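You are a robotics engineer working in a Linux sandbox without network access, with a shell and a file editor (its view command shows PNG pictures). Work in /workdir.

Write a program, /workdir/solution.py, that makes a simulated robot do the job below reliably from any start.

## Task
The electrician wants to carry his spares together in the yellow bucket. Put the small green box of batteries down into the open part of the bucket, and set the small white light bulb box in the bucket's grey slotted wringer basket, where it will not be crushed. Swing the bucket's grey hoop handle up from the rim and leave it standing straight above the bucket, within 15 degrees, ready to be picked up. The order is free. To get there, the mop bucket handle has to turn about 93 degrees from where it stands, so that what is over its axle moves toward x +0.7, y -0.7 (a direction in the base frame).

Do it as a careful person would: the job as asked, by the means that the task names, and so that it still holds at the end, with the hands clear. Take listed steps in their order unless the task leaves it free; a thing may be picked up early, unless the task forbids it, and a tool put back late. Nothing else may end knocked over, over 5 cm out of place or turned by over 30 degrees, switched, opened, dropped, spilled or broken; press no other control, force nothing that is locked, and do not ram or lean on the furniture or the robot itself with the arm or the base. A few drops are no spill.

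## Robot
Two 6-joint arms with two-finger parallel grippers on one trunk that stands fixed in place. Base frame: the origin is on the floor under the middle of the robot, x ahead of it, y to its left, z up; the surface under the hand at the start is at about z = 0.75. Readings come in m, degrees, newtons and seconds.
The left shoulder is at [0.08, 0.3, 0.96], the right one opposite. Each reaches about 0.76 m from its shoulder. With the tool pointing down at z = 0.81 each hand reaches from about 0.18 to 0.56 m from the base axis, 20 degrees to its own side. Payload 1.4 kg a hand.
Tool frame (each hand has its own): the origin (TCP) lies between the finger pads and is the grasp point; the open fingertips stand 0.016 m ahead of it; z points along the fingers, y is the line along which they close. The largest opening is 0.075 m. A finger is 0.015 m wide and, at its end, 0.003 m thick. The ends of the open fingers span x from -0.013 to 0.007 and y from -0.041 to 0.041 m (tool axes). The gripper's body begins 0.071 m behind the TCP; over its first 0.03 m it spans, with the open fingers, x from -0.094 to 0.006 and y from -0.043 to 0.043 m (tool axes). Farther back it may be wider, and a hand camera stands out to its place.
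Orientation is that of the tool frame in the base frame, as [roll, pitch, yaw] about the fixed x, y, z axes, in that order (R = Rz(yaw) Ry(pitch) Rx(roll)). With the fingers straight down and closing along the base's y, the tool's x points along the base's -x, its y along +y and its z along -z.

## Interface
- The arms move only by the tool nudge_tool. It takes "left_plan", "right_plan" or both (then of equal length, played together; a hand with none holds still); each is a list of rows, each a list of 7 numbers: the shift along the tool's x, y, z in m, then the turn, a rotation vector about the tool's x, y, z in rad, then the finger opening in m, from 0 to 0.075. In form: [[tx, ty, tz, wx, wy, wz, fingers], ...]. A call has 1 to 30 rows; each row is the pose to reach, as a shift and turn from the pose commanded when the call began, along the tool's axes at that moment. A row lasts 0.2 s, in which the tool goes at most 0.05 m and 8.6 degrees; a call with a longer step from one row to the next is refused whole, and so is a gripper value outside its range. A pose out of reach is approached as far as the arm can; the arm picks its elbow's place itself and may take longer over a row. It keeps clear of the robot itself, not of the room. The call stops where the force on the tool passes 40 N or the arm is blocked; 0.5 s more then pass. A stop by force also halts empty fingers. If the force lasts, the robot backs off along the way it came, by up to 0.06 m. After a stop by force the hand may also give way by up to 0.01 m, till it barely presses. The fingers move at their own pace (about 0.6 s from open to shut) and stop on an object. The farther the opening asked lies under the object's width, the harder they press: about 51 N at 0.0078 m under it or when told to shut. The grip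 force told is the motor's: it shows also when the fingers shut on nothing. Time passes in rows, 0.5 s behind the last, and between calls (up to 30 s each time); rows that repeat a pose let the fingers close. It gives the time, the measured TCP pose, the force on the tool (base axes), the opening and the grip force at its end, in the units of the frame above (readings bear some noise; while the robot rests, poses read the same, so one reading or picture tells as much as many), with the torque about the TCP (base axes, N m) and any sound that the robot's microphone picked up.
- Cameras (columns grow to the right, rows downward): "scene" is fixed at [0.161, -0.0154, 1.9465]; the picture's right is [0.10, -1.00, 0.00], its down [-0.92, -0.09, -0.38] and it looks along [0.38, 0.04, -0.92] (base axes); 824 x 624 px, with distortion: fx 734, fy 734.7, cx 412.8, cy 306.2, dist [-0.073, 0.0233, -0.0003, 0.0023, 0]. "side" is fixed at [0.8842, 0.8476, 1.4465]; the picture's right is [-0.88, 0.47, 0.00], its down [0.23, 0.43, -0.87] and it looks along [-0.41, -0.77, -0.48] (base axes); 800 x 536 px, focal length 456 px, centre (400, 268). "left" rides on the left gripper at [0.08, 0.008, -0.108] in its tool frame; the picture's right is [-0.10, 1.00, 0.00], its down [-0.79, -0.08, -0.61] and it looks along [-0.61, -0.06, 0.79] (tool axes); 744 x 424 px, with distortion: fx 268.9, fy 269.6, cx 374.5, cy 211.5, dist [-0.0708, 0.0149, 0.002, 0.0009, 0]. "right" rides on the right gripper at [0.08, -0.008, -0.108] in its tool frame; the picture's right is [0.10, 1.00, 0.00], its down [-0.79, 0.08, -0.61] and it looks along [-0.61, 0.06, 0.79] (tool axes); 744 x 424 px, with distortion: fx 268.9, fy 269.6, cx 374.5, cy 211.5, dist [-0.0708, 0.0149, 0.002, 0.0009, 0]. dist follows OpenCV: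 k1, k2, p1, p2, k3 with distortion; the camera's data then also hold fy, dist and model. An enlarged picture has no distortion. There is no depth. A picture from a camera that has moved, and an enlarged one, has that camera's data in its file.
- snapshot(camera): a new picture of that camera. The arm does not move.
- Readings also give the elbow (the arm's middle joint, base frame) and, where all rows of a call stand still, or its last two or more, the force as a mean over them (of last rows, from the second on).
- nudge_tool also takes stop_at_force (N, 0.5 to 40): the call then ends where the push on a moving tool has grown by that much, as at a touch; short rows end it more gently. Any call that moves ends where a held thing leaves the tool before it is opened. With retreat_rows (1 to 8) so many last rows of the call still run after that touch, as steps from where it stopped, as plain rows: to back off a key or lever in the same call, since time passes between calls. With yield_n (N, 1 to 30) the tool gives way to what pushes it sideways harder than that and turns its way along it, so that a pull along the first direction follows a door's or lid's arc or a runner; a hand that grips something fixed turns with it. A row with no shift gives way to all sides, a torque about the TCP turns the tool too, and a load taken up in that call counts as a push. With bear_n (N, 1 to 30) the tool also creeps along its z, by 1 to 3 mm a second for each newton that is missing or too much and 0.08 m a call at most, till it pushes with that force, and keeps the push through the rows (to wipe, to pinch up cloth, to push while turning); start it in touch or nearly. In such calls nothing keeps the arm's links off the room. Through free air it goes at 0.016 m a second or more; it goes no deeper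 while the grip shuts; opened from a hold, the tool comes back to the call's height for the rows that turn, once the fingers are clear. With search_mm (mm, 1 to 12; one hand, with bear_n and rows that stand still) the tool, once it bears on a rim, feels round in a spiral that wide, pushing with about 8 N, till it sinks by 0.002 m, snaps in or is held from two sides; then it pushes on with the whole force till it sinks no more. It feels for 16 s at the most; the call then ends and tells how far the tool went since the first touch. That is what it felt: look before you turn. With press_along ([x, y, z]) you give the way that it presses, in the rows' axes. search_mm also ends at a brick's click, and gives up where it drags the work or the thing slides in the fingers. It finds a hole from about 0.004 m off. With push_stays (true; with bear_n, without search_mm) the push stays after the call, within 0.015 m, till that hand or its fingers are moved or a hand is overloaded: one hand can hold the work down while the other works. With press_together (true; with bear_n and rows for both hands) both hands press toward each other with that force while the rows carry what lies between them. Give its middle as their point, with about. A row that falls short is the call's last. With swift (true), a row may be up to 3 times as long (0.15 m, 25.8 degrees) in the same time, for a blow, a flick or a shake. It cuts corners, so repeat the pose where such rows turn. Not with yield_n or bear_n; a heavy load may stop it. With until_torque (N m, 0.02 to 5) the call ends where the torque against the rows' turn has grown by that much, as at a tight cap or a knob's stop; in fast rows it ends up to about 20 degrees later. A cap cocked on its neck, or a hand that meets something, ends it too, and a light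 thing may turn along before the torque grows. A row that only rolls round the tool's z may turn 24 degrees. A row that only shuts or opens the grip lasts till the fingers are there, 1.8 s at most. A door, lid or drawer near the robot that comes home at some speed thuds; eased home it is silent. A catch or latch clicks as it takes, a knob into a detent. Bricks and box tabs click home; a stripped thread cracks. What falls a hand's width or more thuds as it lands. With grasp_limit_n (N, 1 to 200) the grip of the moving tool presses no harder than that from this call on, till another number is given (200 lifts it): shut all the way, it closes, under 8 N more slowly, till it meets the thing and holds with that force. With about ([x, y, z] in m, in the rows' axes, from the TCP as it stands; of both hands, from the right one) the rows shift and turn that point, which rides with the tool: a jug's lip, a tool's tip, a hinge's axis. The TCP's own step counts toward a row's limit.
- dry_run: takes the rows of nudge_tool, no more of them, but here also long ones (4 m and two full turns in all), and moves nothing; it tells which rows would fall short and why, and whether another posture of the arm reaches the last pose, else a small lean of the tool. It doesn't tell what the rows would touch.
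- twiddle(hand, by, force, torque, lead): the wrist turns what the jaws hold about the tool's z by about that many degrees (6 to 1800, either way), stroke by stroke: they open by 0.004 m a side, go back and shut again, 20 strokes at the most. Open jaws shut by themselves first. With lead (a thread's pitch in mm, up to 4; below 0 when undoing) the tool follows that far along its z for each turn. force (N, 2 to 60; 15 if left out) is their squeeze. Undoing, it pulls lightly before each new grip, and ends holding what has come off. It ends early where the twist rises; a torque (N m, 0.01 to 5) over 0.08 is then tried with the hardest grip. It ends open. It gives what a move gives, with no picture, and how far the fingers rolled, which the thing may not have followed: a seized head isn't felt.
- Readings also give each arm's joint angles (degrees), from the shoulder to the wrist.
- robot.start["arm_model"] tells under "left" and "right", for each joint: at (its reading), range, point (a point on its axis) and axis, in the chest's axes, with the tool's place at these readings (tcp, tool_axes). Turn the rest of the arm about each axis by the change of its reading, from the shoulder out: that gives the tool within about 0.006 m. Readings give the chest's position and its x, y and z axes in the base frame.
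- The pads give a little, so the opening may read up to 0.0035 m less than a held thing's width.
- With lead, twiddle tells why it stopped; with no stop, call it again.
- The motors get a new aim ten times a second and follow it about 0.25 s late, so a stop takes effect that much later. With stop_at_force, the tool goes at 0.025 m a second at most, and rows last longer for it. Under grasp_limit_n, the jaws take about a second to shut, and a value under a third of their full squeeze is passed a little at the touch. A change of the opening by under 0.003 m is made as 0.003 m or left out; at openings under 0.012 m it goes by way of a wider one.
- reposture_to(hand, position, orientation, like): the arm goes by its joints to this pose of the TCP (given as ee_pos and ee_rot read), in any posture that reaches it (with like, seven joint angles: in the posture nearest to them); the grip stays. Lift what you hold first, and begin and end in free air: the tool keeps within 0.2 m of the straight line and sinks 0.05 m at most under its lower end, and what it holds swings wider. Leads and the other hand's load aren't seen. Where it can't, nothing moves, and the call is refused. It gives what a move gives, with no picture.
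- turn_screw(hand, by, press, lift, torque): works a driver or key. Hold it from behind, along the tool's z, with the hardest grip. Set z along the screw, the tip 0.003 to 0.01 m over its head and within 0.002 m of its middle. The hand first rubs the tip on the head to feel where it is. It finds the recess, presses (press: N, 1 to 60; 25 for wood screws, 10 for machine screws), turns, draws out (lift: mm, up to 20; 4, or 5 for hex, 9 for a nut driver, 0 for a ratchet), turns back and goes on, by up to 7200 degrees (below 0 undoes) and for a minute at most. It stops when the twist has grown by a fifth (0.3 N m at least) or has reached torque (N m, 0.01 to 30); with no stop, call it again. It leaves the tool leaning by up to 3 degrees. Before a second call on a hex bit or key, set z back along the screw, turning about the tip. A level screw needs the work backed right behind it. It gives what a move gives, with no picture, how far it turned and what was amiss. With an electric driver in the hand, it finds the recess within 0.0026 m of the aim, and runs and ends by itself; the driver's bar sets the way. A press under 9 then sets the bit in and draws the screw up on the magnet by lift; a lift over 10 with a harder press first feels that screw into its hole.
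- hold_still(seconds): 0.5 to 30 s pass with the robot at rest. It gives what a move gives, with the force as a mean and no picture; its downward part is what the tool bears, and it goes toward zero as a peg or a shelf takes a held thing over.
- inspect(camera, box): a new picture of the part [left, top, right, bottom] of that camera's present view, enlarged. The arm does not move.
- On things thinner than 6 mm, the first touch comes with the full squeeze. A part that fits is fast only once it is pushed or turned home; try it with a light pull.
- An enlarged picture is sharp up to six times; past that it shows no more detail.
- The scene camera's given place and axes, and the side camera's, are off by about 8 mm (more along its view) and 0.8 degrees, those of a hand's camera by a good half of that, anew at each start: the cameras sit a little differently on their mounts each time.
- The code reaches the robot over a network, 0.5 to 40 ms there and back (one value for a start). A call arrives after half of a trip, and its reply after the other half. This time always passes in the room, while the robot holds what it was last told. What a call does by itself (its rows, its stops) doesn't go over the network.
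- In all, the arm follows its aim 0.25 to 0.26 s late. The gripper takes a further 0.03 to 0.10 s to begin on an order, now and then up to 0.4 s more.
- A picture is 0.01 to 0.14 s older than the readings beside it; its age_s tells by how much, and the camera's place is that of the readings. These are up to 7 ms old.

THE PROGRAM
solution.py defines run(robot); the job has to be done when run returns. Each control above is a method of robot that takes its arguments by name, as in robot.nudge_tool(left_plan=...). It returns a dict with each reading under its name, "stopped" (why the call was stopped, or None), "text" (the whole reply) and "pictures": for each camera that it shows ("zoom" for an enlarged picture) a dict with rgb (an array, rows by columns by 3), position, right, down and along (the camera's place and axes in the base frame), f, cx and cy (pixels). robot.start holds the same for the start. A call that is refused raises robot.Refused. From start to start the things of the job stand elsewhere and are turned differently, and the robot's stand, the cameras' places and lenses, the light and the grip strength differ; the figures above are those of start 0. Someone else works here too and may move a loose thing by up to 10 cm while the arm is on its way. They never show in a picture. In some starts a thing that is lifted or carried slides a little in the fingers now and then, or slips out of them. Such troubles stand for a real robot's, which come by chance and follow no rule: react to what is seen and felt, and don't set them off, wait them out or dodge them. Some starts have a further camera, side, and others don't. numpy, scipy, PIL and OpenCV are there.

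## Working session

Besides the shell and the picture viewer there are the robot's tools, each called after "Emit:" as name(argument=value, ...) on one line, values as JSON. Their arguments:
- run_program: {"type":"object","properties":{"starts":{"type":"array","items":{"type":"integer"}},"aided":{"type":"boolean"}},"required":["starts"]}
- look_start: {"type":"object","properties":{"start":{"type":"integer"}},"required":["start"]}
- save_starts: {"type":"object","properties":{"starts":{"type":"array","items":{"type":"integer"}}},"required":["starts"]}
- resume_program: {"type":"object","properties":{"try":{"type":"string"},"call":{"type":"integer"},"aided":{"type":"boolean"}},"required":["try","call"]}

Start 0 reads:
t: 0.0
left_ee_pos: [0.3969, 0.3026, 0.8853]
left_ee_rot: [179.6, 0.1, 180.0]
left_wrist_force: [0.5, 0.6, -0.4]
left_moment: [0.0, -0.03, -0.01]
left_grip_width: 0.0751
left_grasp_force: 0.2
left_joint angles: [-0.3, 26.6, 0.0, 93.3, 60.0, 90.4, -0.2]
left_elbow: [0.1981, 0.301, 1.1961]
right_ee_pos: [0.309, -0.302, 0.8847]
right_ee_rot: [-179.7, 0.8, -180.0]
right_wrist_force: [0.4, -0.9, 0.3]
right_moment: [-0.02, 0.01, 0.06]
right_grip_width: 0.0751
right_grasp_force: 0.1
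right_joint angles: [-0.3, 7.8, 0.0, 118.2, 53.1, 90.3, -0.2]
right_elbow: [0.1161, -0.3, 1.222]
chest position: [-0.0001, 0.0001, 0.9599]
chest axes: [[1.0, 0.0, 0.0], [0.0, 1.0, 0.0], [0.0, 0.0, 1.0]]
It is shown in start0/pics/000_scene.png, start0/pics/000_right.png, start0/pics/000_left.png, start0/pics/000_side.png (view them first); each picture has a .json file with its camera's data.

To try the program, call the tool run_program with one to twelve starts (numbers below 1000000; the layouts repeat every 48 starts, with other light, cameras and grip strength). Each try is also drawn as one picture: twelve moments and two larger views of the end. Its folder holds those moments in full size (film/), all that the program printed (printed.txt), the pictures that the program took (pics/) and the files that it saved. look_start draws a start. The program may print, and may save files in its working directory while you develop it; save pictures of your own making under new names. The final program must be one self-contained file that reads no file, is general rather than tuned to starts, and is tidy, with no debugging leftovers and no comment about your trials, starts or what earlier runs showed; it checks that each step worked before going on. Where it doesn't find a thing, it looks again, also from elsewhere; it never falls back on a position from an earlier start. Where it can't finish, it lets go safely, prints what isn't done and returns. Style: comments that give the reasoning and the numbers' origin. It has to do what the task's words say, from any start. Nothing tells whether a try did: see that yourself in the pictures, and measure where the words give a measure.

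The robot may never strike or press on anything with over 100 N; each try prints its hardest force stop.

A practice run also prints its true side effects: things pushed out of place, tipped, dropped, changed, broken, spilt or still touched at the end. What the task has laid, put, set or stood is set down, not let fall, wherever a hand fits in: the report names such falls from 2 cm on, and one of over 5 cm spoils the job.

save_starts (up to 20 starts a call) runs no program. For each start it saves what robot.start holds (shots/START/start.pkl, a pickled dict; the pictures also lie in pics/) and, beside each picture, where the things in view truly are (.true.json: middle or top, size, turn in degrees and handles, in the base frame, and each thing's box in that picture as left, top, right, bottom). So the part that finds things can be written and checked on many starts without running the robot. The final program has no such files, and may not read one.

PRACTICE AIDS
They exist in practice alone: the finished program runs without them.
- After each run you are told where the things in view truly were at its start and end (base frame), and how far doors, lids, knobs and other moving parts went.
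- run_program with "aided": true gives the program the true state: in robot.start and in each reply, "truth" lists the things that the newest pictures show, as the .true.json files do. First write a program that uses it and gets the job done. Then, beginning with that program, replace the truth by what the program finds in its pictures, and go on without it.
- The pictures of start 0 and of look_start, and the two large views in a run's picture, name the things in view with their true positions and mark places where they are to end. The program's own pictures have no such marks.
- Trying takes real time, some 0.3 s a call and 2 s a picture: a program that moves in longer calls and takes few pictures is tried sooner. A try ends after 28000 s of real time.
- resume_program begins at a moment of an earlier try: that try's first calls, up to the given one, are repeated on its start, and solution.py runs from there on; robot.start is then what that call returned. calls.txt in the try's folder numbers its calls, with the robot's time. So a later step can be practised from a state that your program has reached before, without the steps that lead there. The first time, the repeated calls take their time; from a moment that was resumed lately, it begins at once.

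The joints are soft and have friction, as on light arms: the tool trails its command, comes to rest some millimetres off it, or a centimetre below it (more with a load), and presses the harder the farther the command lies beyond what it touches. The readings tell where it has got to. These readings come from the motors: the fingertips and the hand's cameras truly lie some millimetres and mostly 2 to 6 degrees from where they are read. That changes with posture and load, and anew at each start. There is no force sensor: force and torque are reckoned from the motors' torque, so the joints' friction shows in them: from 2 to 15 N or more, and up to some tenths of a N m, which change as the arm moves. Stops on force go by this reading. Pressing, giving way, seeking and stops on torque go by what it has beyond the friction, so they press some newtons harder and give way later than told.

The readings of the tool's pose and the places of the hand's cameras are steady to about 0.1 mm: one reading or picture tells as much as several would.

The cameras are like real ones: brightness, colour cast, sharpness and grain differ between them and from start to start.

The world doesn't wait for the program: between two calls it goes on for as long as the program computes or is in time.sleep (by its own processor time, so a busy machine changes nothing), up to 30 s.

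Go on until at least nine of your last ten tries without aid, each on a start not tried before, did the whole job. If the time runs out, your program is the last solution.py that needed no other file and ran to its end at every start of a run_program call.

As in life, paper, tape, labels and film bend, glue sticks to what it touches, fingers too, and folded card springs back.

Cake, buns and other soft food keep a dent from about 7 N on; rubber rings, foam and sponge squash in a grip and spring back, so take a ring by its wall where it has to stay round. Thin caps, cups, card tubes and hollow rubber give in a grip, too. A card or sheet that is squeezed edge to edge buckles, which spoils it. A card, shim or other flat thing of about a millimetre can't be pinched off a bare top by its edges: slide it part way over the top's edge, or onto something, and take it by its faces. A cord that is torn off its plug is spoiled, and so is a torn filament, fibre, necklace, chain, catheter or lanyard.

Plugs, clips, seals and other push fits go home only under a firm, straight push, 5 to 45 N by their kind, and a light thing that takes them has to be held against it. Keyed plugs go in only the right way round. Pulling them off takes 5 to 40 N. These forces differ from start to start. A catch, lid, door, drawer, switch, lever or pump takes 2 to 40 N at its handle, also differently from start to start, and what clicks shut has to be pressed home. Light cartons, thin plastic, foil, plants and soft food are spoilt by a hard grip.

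```bash
cd /workdir; ls -laR . | head -50; cat start0/pics/*.json; nproc; python3 -V; pip list 2>/dev/null
```

```text
.:
total 16
drwxr-xr-x  4 agent agent 4096 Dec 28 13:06 .
drwxr-xr-x 22 root  root  4096 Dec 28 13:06 ..
drwxr-xr-x  2 agent agent 4096 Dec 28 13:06 pics
drwxr-xr-x  3 agent agent 4096 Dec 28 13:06 start0

./pics:
total 8
drwxr-xr-x 2 agent agent 4096 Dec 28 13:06 .
drwxr-xr-x 4 agent agent 4096 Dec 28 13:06 ..

./start0:
total 12
drwxr-xr-x 3 agent agent 4096 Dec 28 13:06 .
drwxr-xr-x 4 agent agent 4096 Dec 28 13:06 ..
drwxr-xr-x 2 agent agent 4096 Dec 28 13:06 pics

./start0/pics:
total 2196
drwxr-xr-x 2 agent agent   4096 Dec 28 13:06 .
drwxr-xr-x 3 agent agent   4096 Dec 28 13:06 ..
-rw-r--r-- 1 agent agent    273 Jan  1  1970 000_left.json
-rw-r--r-- 1 agent agent 484111 Jan  1  1970 000_left.png
-rw-r--r-- 1 agent agent    276 Jan  1  1970 000_right.json
-rw-r--r-- 1 agent agent 355570 Jan  1  1970 000_right.png
-rw-r--r-- 1 agent agent    276 Jan  1  1970 000_scene.json
-rw-r--r-- 1 agent agent 688884 Jan  1  1970 000_scene.png
-rw-r--r-- 1 agent agent    198 Jan  1  1970 000_side.json
-rw-r--r-- 1 agent agent 684390 Jan  1  1970 000_side.png
{"position": [0.3183, 0.3089, 0.9935], "right": [0.0982, 0.9951, 0.0076], "down": [0.7857, -0.0822, 0.6131], "along": [0.6108, -0.0541, -0.79], "f": 268.9, "cx": 374.5, "cy": 211.5, "fy": 269.6, "dist": [-0.0708, 0.0149, 0.002, 0.0009, 0], "model": "radial", "age_s": 0.05}{"position": [0.2261, -0.3085, 0.9906], "right": [-0.0961, 0.9953, -0.0051], "down": [0.7782, 0.0783, 0.6231], "along": [0.6206, 0.056, -0.7821], "f": 268.9, "cx": 374.5, "cy": 211.5, "fy": 269.6, "dist": [-0.0708, 0.0149, 0.002, 0.0009, 0], "model": "radial", "age_s": 0.037}{"position": [0.161, -0.0154, 1.9465], "right": [0.0965, -0.9953,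 0.0], "down": [-0.9202, -0.0892, -0.3812], "along": [0.3794, 0.0368, -0.9245], "f": 734.0, "cx": 412.8, "cy": 306.2, "fy": 734.7, "dist": [-0.073, 0.0233, -0.0003, 0.0023, 0], "model": "radial", "age_s": 0.082}{"position": [0.8842, 0.8476, 1.4465], "right": [-0.8836, 0.4682, 0.0], "down": [0.2269, 0.4284, -0.8746], "along": [-0.4095, -0.7729, -0.4848], "f": 456.0, "cx": 400.0, "cy": 268.0, "age_s": 0.068}2
Python 3.13.15
```

View /workdir/start0/pics/000_scene.png

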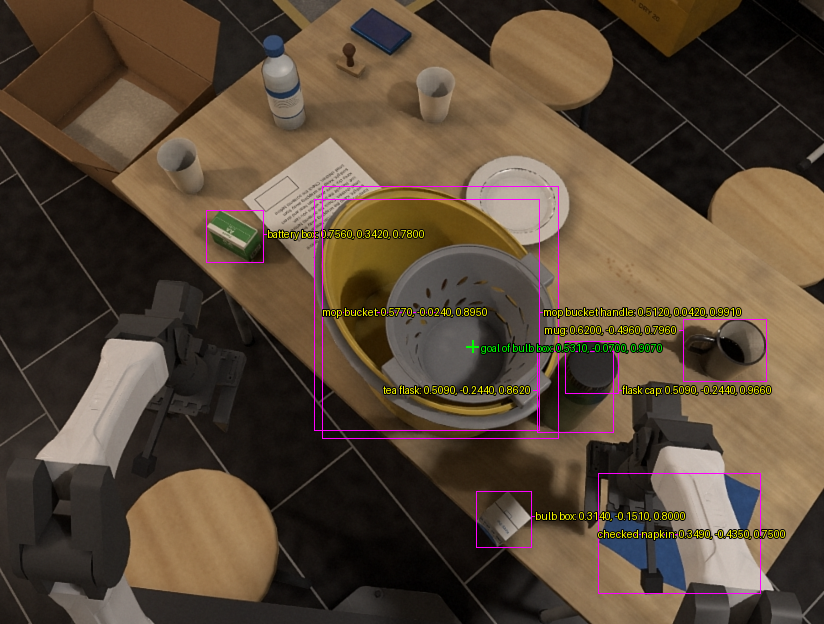

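View /workdir/start0/pics/000_side.png

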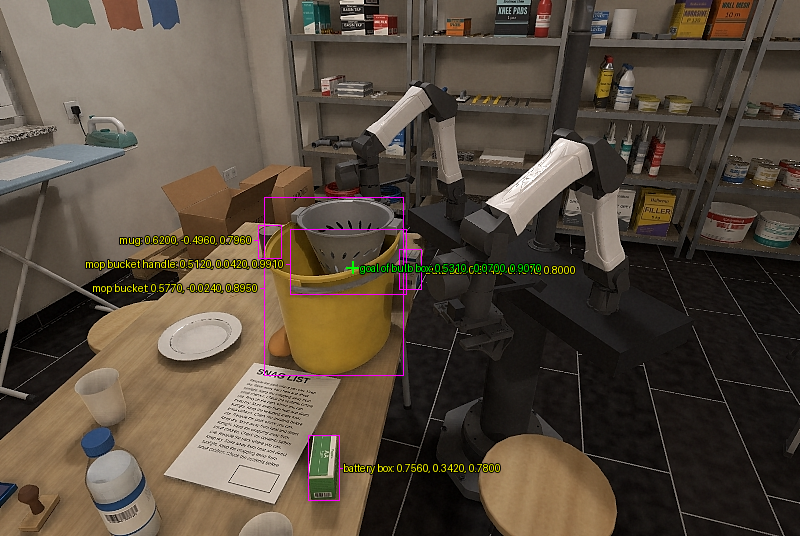

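View /workdir/start0/pics/000_left.png

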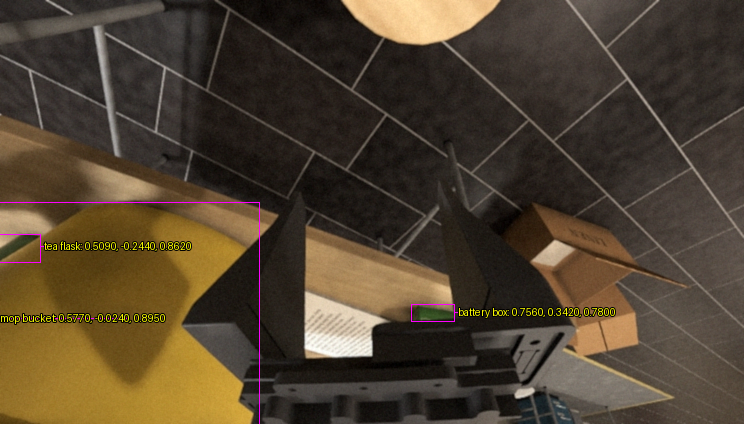

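View /workdir/start0/pics/000_right.png

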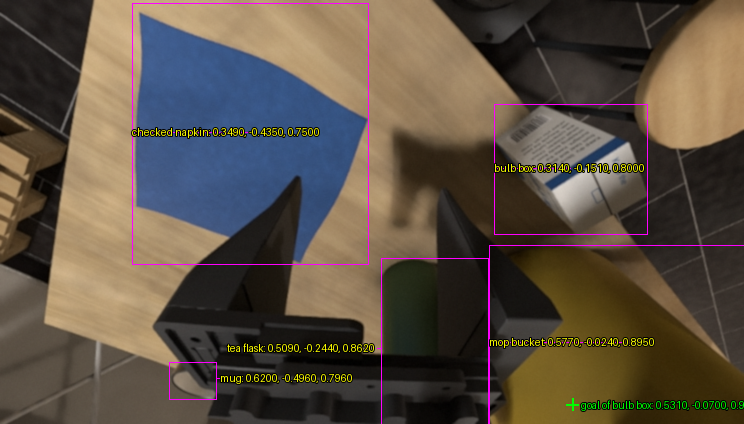

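Emit:
save_starts(starts=[0,1,2,3,4,5,6,7,8,9,10,11,12,13,14,15,16,17,18,19])

```text
shots/0: start.pkl, pics/000_scene.true.json, pics/000_right.true.json, pics/000_left.true.json, pics/000_side.true.json
shots/1: start.pkl, pics/000_scene.true.json, pics/000_right.true.json, pics/000_left.true.json, pics/000_side.true.json
shots/2: start.pkl, pics/000_scene.true.json, pics/000_right.true.json, pics/000_left.true.json, pics/000_side.true.json
shots/3: start.pkl, pics/000_scene.true.json, pics/000_right.true.json, pics/000_left.true.json, pics/000_side.true.json
shots/4: start.pkl, pics/000_scene.true.json, pics/000_right.true.json, pics/000_left.true.json, pics/000_side.true.json
shots/5: start.pkl, pics/000_scene.true.json, pics/000_right.true.json, pics/000_left.true.json, pics/000_side.true.json
shots/6: start.pkl, pics/000_scene.true.json, pics/000_right.true.json, pics/000_left.true.json, pics/000_side.true.json
shots/7: start.pkl, pics/000_scene.true.json, pics/000_right.true.json, pics/000_left.true.json, pics/000_side.true.json
shots/8: start.pkl, pics/000_scene.true.json, pics/000_right.true.json, pics/000_left.true.json, pics/000_side.true.json
shots/9: start.pkl, pics/000_scene.true.json, pics/000_right.true.json, pics/000_left.true.json, pics/000_side.true.json
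shots/10: start.pkl, pics/000_scene.true.json, pics/000_right.true.json, pics/000_left.true.json, pics/000_side.true.json
shots/11: start.pkl, pics/000_scene.true.json, pics/000_right.true.json, pics/000_left.true.json, pics/000_side.true.json
shots/12: start.pkl, pics/000_scene.true.json, pics/000_right.true.json, pics/000_left.true.json, pics/000_side.true.json
shots/13: start.pkl, pics/000_scene.true.json, pics/000_right.true.json, pics/000_left.true.json, pics/000_side.true.json
shots/14: start.pkl, pics/000_scene.true.json, pics/000_right.true.json, pics/000_left.true.json, pics/000_side.true.json
shots/15: start.pkl, pics/000_scene.true.json, pics/000_right.true.json, pics/000_left.true.json, pics/000_side.true.json
shots/16: start.pkl, pics/000_scene.true.json, pics/000_right.true.json, pics/000_left.true.json, pics/000_side.true.json
shots/17: start.pkl, pics/000_scene.true.json, pics/000_right.true.json, pics/000_left.true.json, pics/000_side.true.json
shots/18: start.pkl, pics/000_scene.true.json, pics/000_right.true.json, pics/000_left.true.json, pics/000_side.true.json
shots/19: start.pkl, pics/000_scene.true.json, pics/000_right.true.json, pics/000_left.true.json, pics/000_side.true.json
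```

```bash
cd /workdir; ls shots/0 shots/0/pics; cat shots/0/pics/000_scene.true.json; echo; python3 -c "
import pickle,numpy as np
s=pickle.load(open('shots/0/start.pkl','rb'))
for k,v in s.items():
    if k=='pictures':
        for c,p in v.items(): print(c,{a:(b if a!='rgb' else b.shape) for a,b in p.items()})
    else: print(k,':',v)
"; python3 -c "import cv2,scipy,numpy;print(cv2.__version__,scipy.__version__,numpy.__version__)"; python3 -c "import matplotlib"; free -g
```

```text
shots/0:
pics
start.pkl

shots/0/pics:
000_left.json
000_left.png
000_left.true.json
000_right.json
000_right.png
000_right.true.json
000_scene.json
000_scene.png
000_scene.true.json
000_side.json
000_side.png
000_side.true.json
{"time_s": 0.0, "things": [{"name": "battery box", "centre": [0.756, 0.342, 0.78], "size": [0.08, 0.04, 0.06], "yaw": 65.0, "tilt": 0, "foot_top_z": [0.75, 0.81], "box": [206, 210, 263, 262]}, {"name": "mop bucket", "centre": [0.577, -0.024, 0.895], "size": [0.376, 0.273, 0.29], "yaw": -135.0, "tilt": 0, "foot_top_z": [0.75, 1.04], "box": [322, 186, 558, 438]}, {"name": "bulb box", "centre": [0.314, -0.151, 0.8], "size": [0.05, 0.05, 0.1], "yaw": 45.0, "tilt": 0, "foot_top_z": [0.75, 0.85], "box": [476, 491, 531, 547]}, {"name": "mop bucket", "top": [0.531, -0.07, 0.907], "size": [0.091, 0.091], "yaw": -135.0}, {"name": "mop bucket handle", "centre": [0.512, 0.042, 0.991], "handles": [[0.476, 0.077, 0.989]], "moves": "turns", "axis": [-0.71, -0.71, 0.0], "pivot": [0.577, -0.024, 0.996], "now": 93.0, "shut_open": [93.0, -93.0], "box": [314, 199, 539, 430]}, {"name": "checked napkin", "centre": [0.349, -0.435, 0.75], "corners": [[0.3, -0.307, 0.751], [0.221, -0.488, 0.751], [0.402, -0.568, 0.751], [0.481, -0.388, 0.751]], "top_z": 0.752, "own_corners": [[0.402, -0.568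, 0.751], [0.481, -0.388, 0.751], [0.3, -0.307, 0.751], [0.221, -0.488, 0.751]], "lies_open": 1.0, "box": [598, 473, 760, 593]}, {"name": "tea flask", "centre": [0.509, -0.244, 0.862], "size": [0.084, 0.082, 0.225], "yaw": 53.0, "tilt": 0, "foot_top_z": [0.75, 0.975], "box": [537, 351, 613, 432]}, {"name": "flask cap", "centre": [0.509, -0.244, 0.966], "size": [0.068, 0.068, 0.024], "yaw": 53.0, "tilt": 0, "foot_top_z": [0.954, 0.978], "box": [565, 341, 618, 393]}, {"name": "mug", "centre": [0.62, -0.496, 0.796], "size": [0.117, 0.078, 0.092], "yaw": 83.0, "tilt": 0, "foot_top_z": [0.75, 0.842], "handles": [[0.627, -0.445, 0.802]], "box": [683, 319, 766, 381]}]}
stopped : None
text : t: 0.0
left_ee_pos: [0.3969, 0.3026, 0.8853]
left_ee_rot: [179.6, 0.1, 180.0]
left_wrist_force: [0.5, 0.6, -0.4]
left_moment: [0.0, -0.03, -0.01]
left_grip_width: 0.0751
left_grasp_force: 0.2
left_joint angles: [-0.3, 26.6, 0.0, 93.3, 60.0, 90.4, -0.2]
left_elbow: [0.1981, 0.301, 1.1961]
right_ee_pos: [0.309, -0.302, 0.8847]
right_ee_rot: [-179.7, 0.8, -180.0]
right_wrist_force: [0.4, -0.9, 0.3]
right_moment: [-0.02, 0.01, 0.06]
right_grip_width: 0.0751
right_grasp_force: 0.1
right_joint angles: [-0.3, 7.8, 0.0, 118.2, 53.1, 90.3, -0.2]
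right_elbow: [0.1161, -0.3, 1.222]
chest position: [-0.0001, 0.0001, 0.9599]
chest axes: [[1.0, 0.0, 0.0], [0.0, 1.0, 0.0], [0.0, 0.0, 1.0]]
t : 0.0
left_ee_pos : [0.3969, 0.3026, 0.8853]
left_ee_rot : [179.6, 0.1, 180.0]
left_wrist_force : [0.5, 0.6, -0.4]
left_moment : [0.0, -0.03, -0.01]
left_grip_width : 0.0751
left_grasp_force : 0.2
left_joint angles : [-0.3, 26.6, 0.0, 93.3, 60.0, 90.4, -0.2]
left_elbow : [0.1981, 0.301, 1.1961]
right_ee_pos : [0.309, -0.302, 0.8847]
right_ee_rot : [-179.7, 0.8, -180.0]
right_wrist_force : [0.4, -0.9, 0.3]
right_moment : [-0.02, 0.01, 0.06]
right_grip_width : 0.0751
right_grasp_force : 0.1
right_joint angles : [-0.3, 7.8, 0.0, 118.2, 53.1, 90.3, -0.2]
right_elbow : [0.1161, -0.3, 1.222]
chest position : [-0.0001, 0.0001, 0.9599]
chest axes : [[1.0, 0.0, 0.0], [0.0, 1.0, 0.0], [0.0, 0.0, 1.0]]
scene {'position': array([ 0.161 , -0.0154,  1.9465]), 'right': array([ 0.0965, -0.9953,  0.    ]), 'down': array([-0.9202, -0.0892, -0.3812]), 'along': array([ 0.3794,  0.0368, -0.9245]), 'f': 734.0, 'cx': 412.8, 'cy': 306.2, 'fy': 734.7, 'dist': array([-0.073 ,  0.0233, -0.0003,  0.0023,  0.    ]), 'model': 'radial', 'age_s': 0.082, 'rgb': (624, 824, 3)}
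right {'position': array([ 0.2261, -0.3085,  0.9906]), 'right': array([-0.0961,  0.9953, -0.0051]), 'down': array([0.7782, 0.0783, 0.6231]), 'along': array([ 0.6206,  0.056 , -0.7821]), 'f': 268.9, 'cx': 374.5, 'cy': 211.5, 'fy': 269.6, 'dist': array([-0.0708,  0.0149,  0.002 ,  0.0009,  0.    ]), 'model': 'radial', 'age_s': 0.037, 'rgb': (424, 744, 3)}
left {'position': array([0.3183, 0.3089, 0.9935]), 'right': array([0.0982, 0.9951, 0.0076]), 'down': array([ 0.7857, -0.0822,  0.6131]), 'along': array([ 0.6108, -0.0541, -0.79  ]), 'f': 268.9, 'cx': 374.5, 'cy': 211.5, 'fy': 269.6, 'dist': array([-0.0708,  0.0149,  0.002 ,  0.0009,  0.    ]), 'model': 'radial', 'age_s': 0.05, 'rgb': (424, 744, 3)}
side {'position': array([0.8842, 0.8476, 1.4465]), 'right': array([-0.8836,  0.4682,  0.    ]), 'down': array([ 0.2269,  0.4284, -0.8746]), 'along': array([-0.4095, -0.7729, -0.4848]), 'f': 456.0, 'cx': 400.0, 'cy': 268.0, 'age_s': 0.068, 'rgb': (536, 800, 3)}
arm_model : {'left': {'at': [-0.26, 26.61, 0.0, 93.3, 59.95, 90.39, -0.25], 'range': [[-148.0, 173.0], [-88.0, 118.0], [0.0, 0.0], [2.0, 175.0], [-88.0, 88.0], [2.0, 178.0], [-118.0, 118.0]], 'point': [[0.06, 0.3, -0.0409], [0.08, 0.3001, 0.0], [0.08, 0.3001, 0.0], [0.1983, 0.3006, 0.236], [0.4405, 0.3017, 0.1659], [0.4802, 0.3019, 0.092], [0.4408, 0.302, 0.0566]], 'axis': [[0.0, 0.0, -1.0], [-0.0046, 1.0, 0.0], [0.0, 0.0, 0.0], [-0.0046, 1.0, 0.0], [-0.0046, 1.0, 0.0], [1.0, 0.0046, 0.0024], [-0.0023, -0.0069, 1.0]], 'slides': [False, False, False, False, False, False, False], 'tcp': [0.3971, 0.3029, -0.0745], 'tool_axes': [[-1.0, -0.0003, -0.0023], [-0.0004, 1.0, 0.0069], [0.0023, 0.0069, -1.0]]}, 'right': {'at': [-0.26, 7.83, 0.0, 118.23, 53.1, 90.26, -0.25], 'range': [[-148.0, 173.0], [-88.0, 118.0], [0.0, 0.0], [2.0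, 175.0], [-88.0, 88.0], [2.0, 178.0], [-118.0, 118.0]], 'point': [[0.06, -0.3, -0.0409], [0.08, -0.3001, 0.0], [0.08, -0.3001, 0.0], [0.116, -0.3002, 0.2615], [0.3494, -0.3013, 0.1658], [0.3899, -0.3015, 0.0924], [0.351, -0.3015, 0.0565]], 'axis': [[0.0, 0.0, 1.0], [0.0045, 1.0, 0.0], [0.0, 0.0, 0.0], [0.0045, 1.0, 0.0], [0.0045, 1.0, 0.0], [-0.9999, 0.0045, -0.0147], [0.0146, -0.0046, -0.9999]], 'slides': [False, False, False, False, False, False, False], 'tcp': [0.3089, -0.3021, -0.0751], 'tool_axes': [[-0.9999, 0.0002, -0.0146], [0.0003, 1.0, -0.0046], [0.0146, -0.0046, -0.9999]]}}
4.12.0 1.16.1 2.3.5
               total        used        free      shared  buff/cache   available
Mem:               3           0           3           0           0           3
Swap:              0           0           0Traceback (most recent call last):
  File "<string>", line 1, in <module>
    import matplotlib
ModuleNotFoundError: No module named 'matplotlib'
```

Emit:
save_starts(starts=[20,21,22,23,24,25,26,27,28,29,30,31,32,33,34,35,36,37,38,39])

```text
shots/20: start.pkl, pics/000_scene.true.json, pics/000_right.true.json, pics/000_left.true.json, pics/000_side.true.json
shots/21: start.pkl, pics/000_scene.true.json, pics/000_right.true.json, pics/000_left.true.json, pics/000_side.true.json
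shots/22: start.pkl, pics/000_scene.true.json, pics/000_right.true.json, pics/000_left.true.json, pics/000_side.true.json
shots/23: start.pkl, pics/000_scene.true.json, pics/000_right.true.json, pics/000_left.true.json, pics/000_side.true.json
shots/24: start.pkl, pics/000_scene.true.json, pics/000_right.true.json, pics/000_left.true.json, pics/000_side.true.json
shots/25: start.pkl, pics/000_scene.true.json, pics/000_right.true.json, pics/000_left.true.json, pics/000_side.true.json
shots/26: start.pkl, pics/000_scene.true.json, pics/000_right.true.json, pics/000_left.true.json, pics/000_side.true.json
shots/27: start.pkl, pics/000_scene.true.json, pics/000_right.true.json, pics/000_left.true.json, pics/000_side.true.json
shots/28: start.pkl, pics/000_scene.true.json, pics/000_right.true.json, pics/000_left.true.json, pics/000_side.true.json
shots/29: start.pkl, pics/000_scene.true.json, pics/000_right.true.json, pics/000_left.true.json, pics/000_side.true.json
shots/30: start.pkl, pics/000_scene.true.json, pics/000_right.true.json, pics/000_left.true.json, pics/000_side.true.json
shots/31: start.pkl, pics/000_scene.true.json, pics/000_right.true.json, pics/000_left.true.json, pics/000_side.true.json
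shots/32: start.pkl, pics/000_scene.true.json, pics/000_right.true.json, pics/000_left.true.json, pics/000_side.true.json
shots/33: start.pkl, pics/000_scene.true.json, pics/000_right.true.json, pics/000_left.true.json, pics/000_side.true.json
shots/34: start.pkl, pics/000_scene.true.json, pics/000_right.true.json, pics/000_left.true.json, pics/000_side.true.json
shots/35: start.pkl, pics/000_scene.true.json, pics/000_right.true.json, pics/000_left.true.json, pics/000_side.true.json
shots/36: start.pkl, pics/000_scene.true.json, pics/000_right.true.json, pics/000_left.true.json, pics/000_side.true.json
shots/37: start.pkl, pics/000_scene.true.json, pics/000_right.true.json, pics/000_left.true.json, pics/000_side.true.json
shots/38: start.pkl, pics/000_scene.true.json, pics/000_right.true.json, pics/000_left.true.json, pics/000_side.true.json
shots/39: start.pkl, pics/000_scene.true.json, pics/000_right.true.json, pics/000_left.true.json, pics/000_side.true.json
```

Emit:
save_starts(starts=[40,41,42,43,44,45,46,47])

```text
shots/40: start.pkl, pics/000_scene.true.json, pics/000_right.true.json, pics/000_left.true.json, pics/000_side.true.json
shots/41: start.pkl, pics/000_scene.true.json, pics/000_right.true.json, pics/000_left.true.json, pics/000_side.true.json
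shots/42: start.pkl, pics/000_scene.true.json, pics/000_right.true.json, pics/000_left.true.json, pics/000_side.true.json
shots/43: start.pkl, pics/000_scene.true.json, pics/000_right.true.json, pics/000_left.true.json, pics/000_side.true.json
shots/44: start.pkl, pics/000_scene.true.json, pics/000_right.true.json, pics/000_left.true.json, pics/000_side.true.json
shots/45: start.pkl, pics/000_scene.true.json, pics/000_right.true.json, pics/000_left.true.json, pics/000_side.true.json
shots/46: start.pkl, pics/000_scene.true.json, pics/000_right.true.json, pics/000_left.true.json, pics/000_side.true.json
shots/47: start.pkl, pics/000_scene.true.json, pics/000_right.true.json, pics/000_left.true.json, pics/000_side.true.json
```

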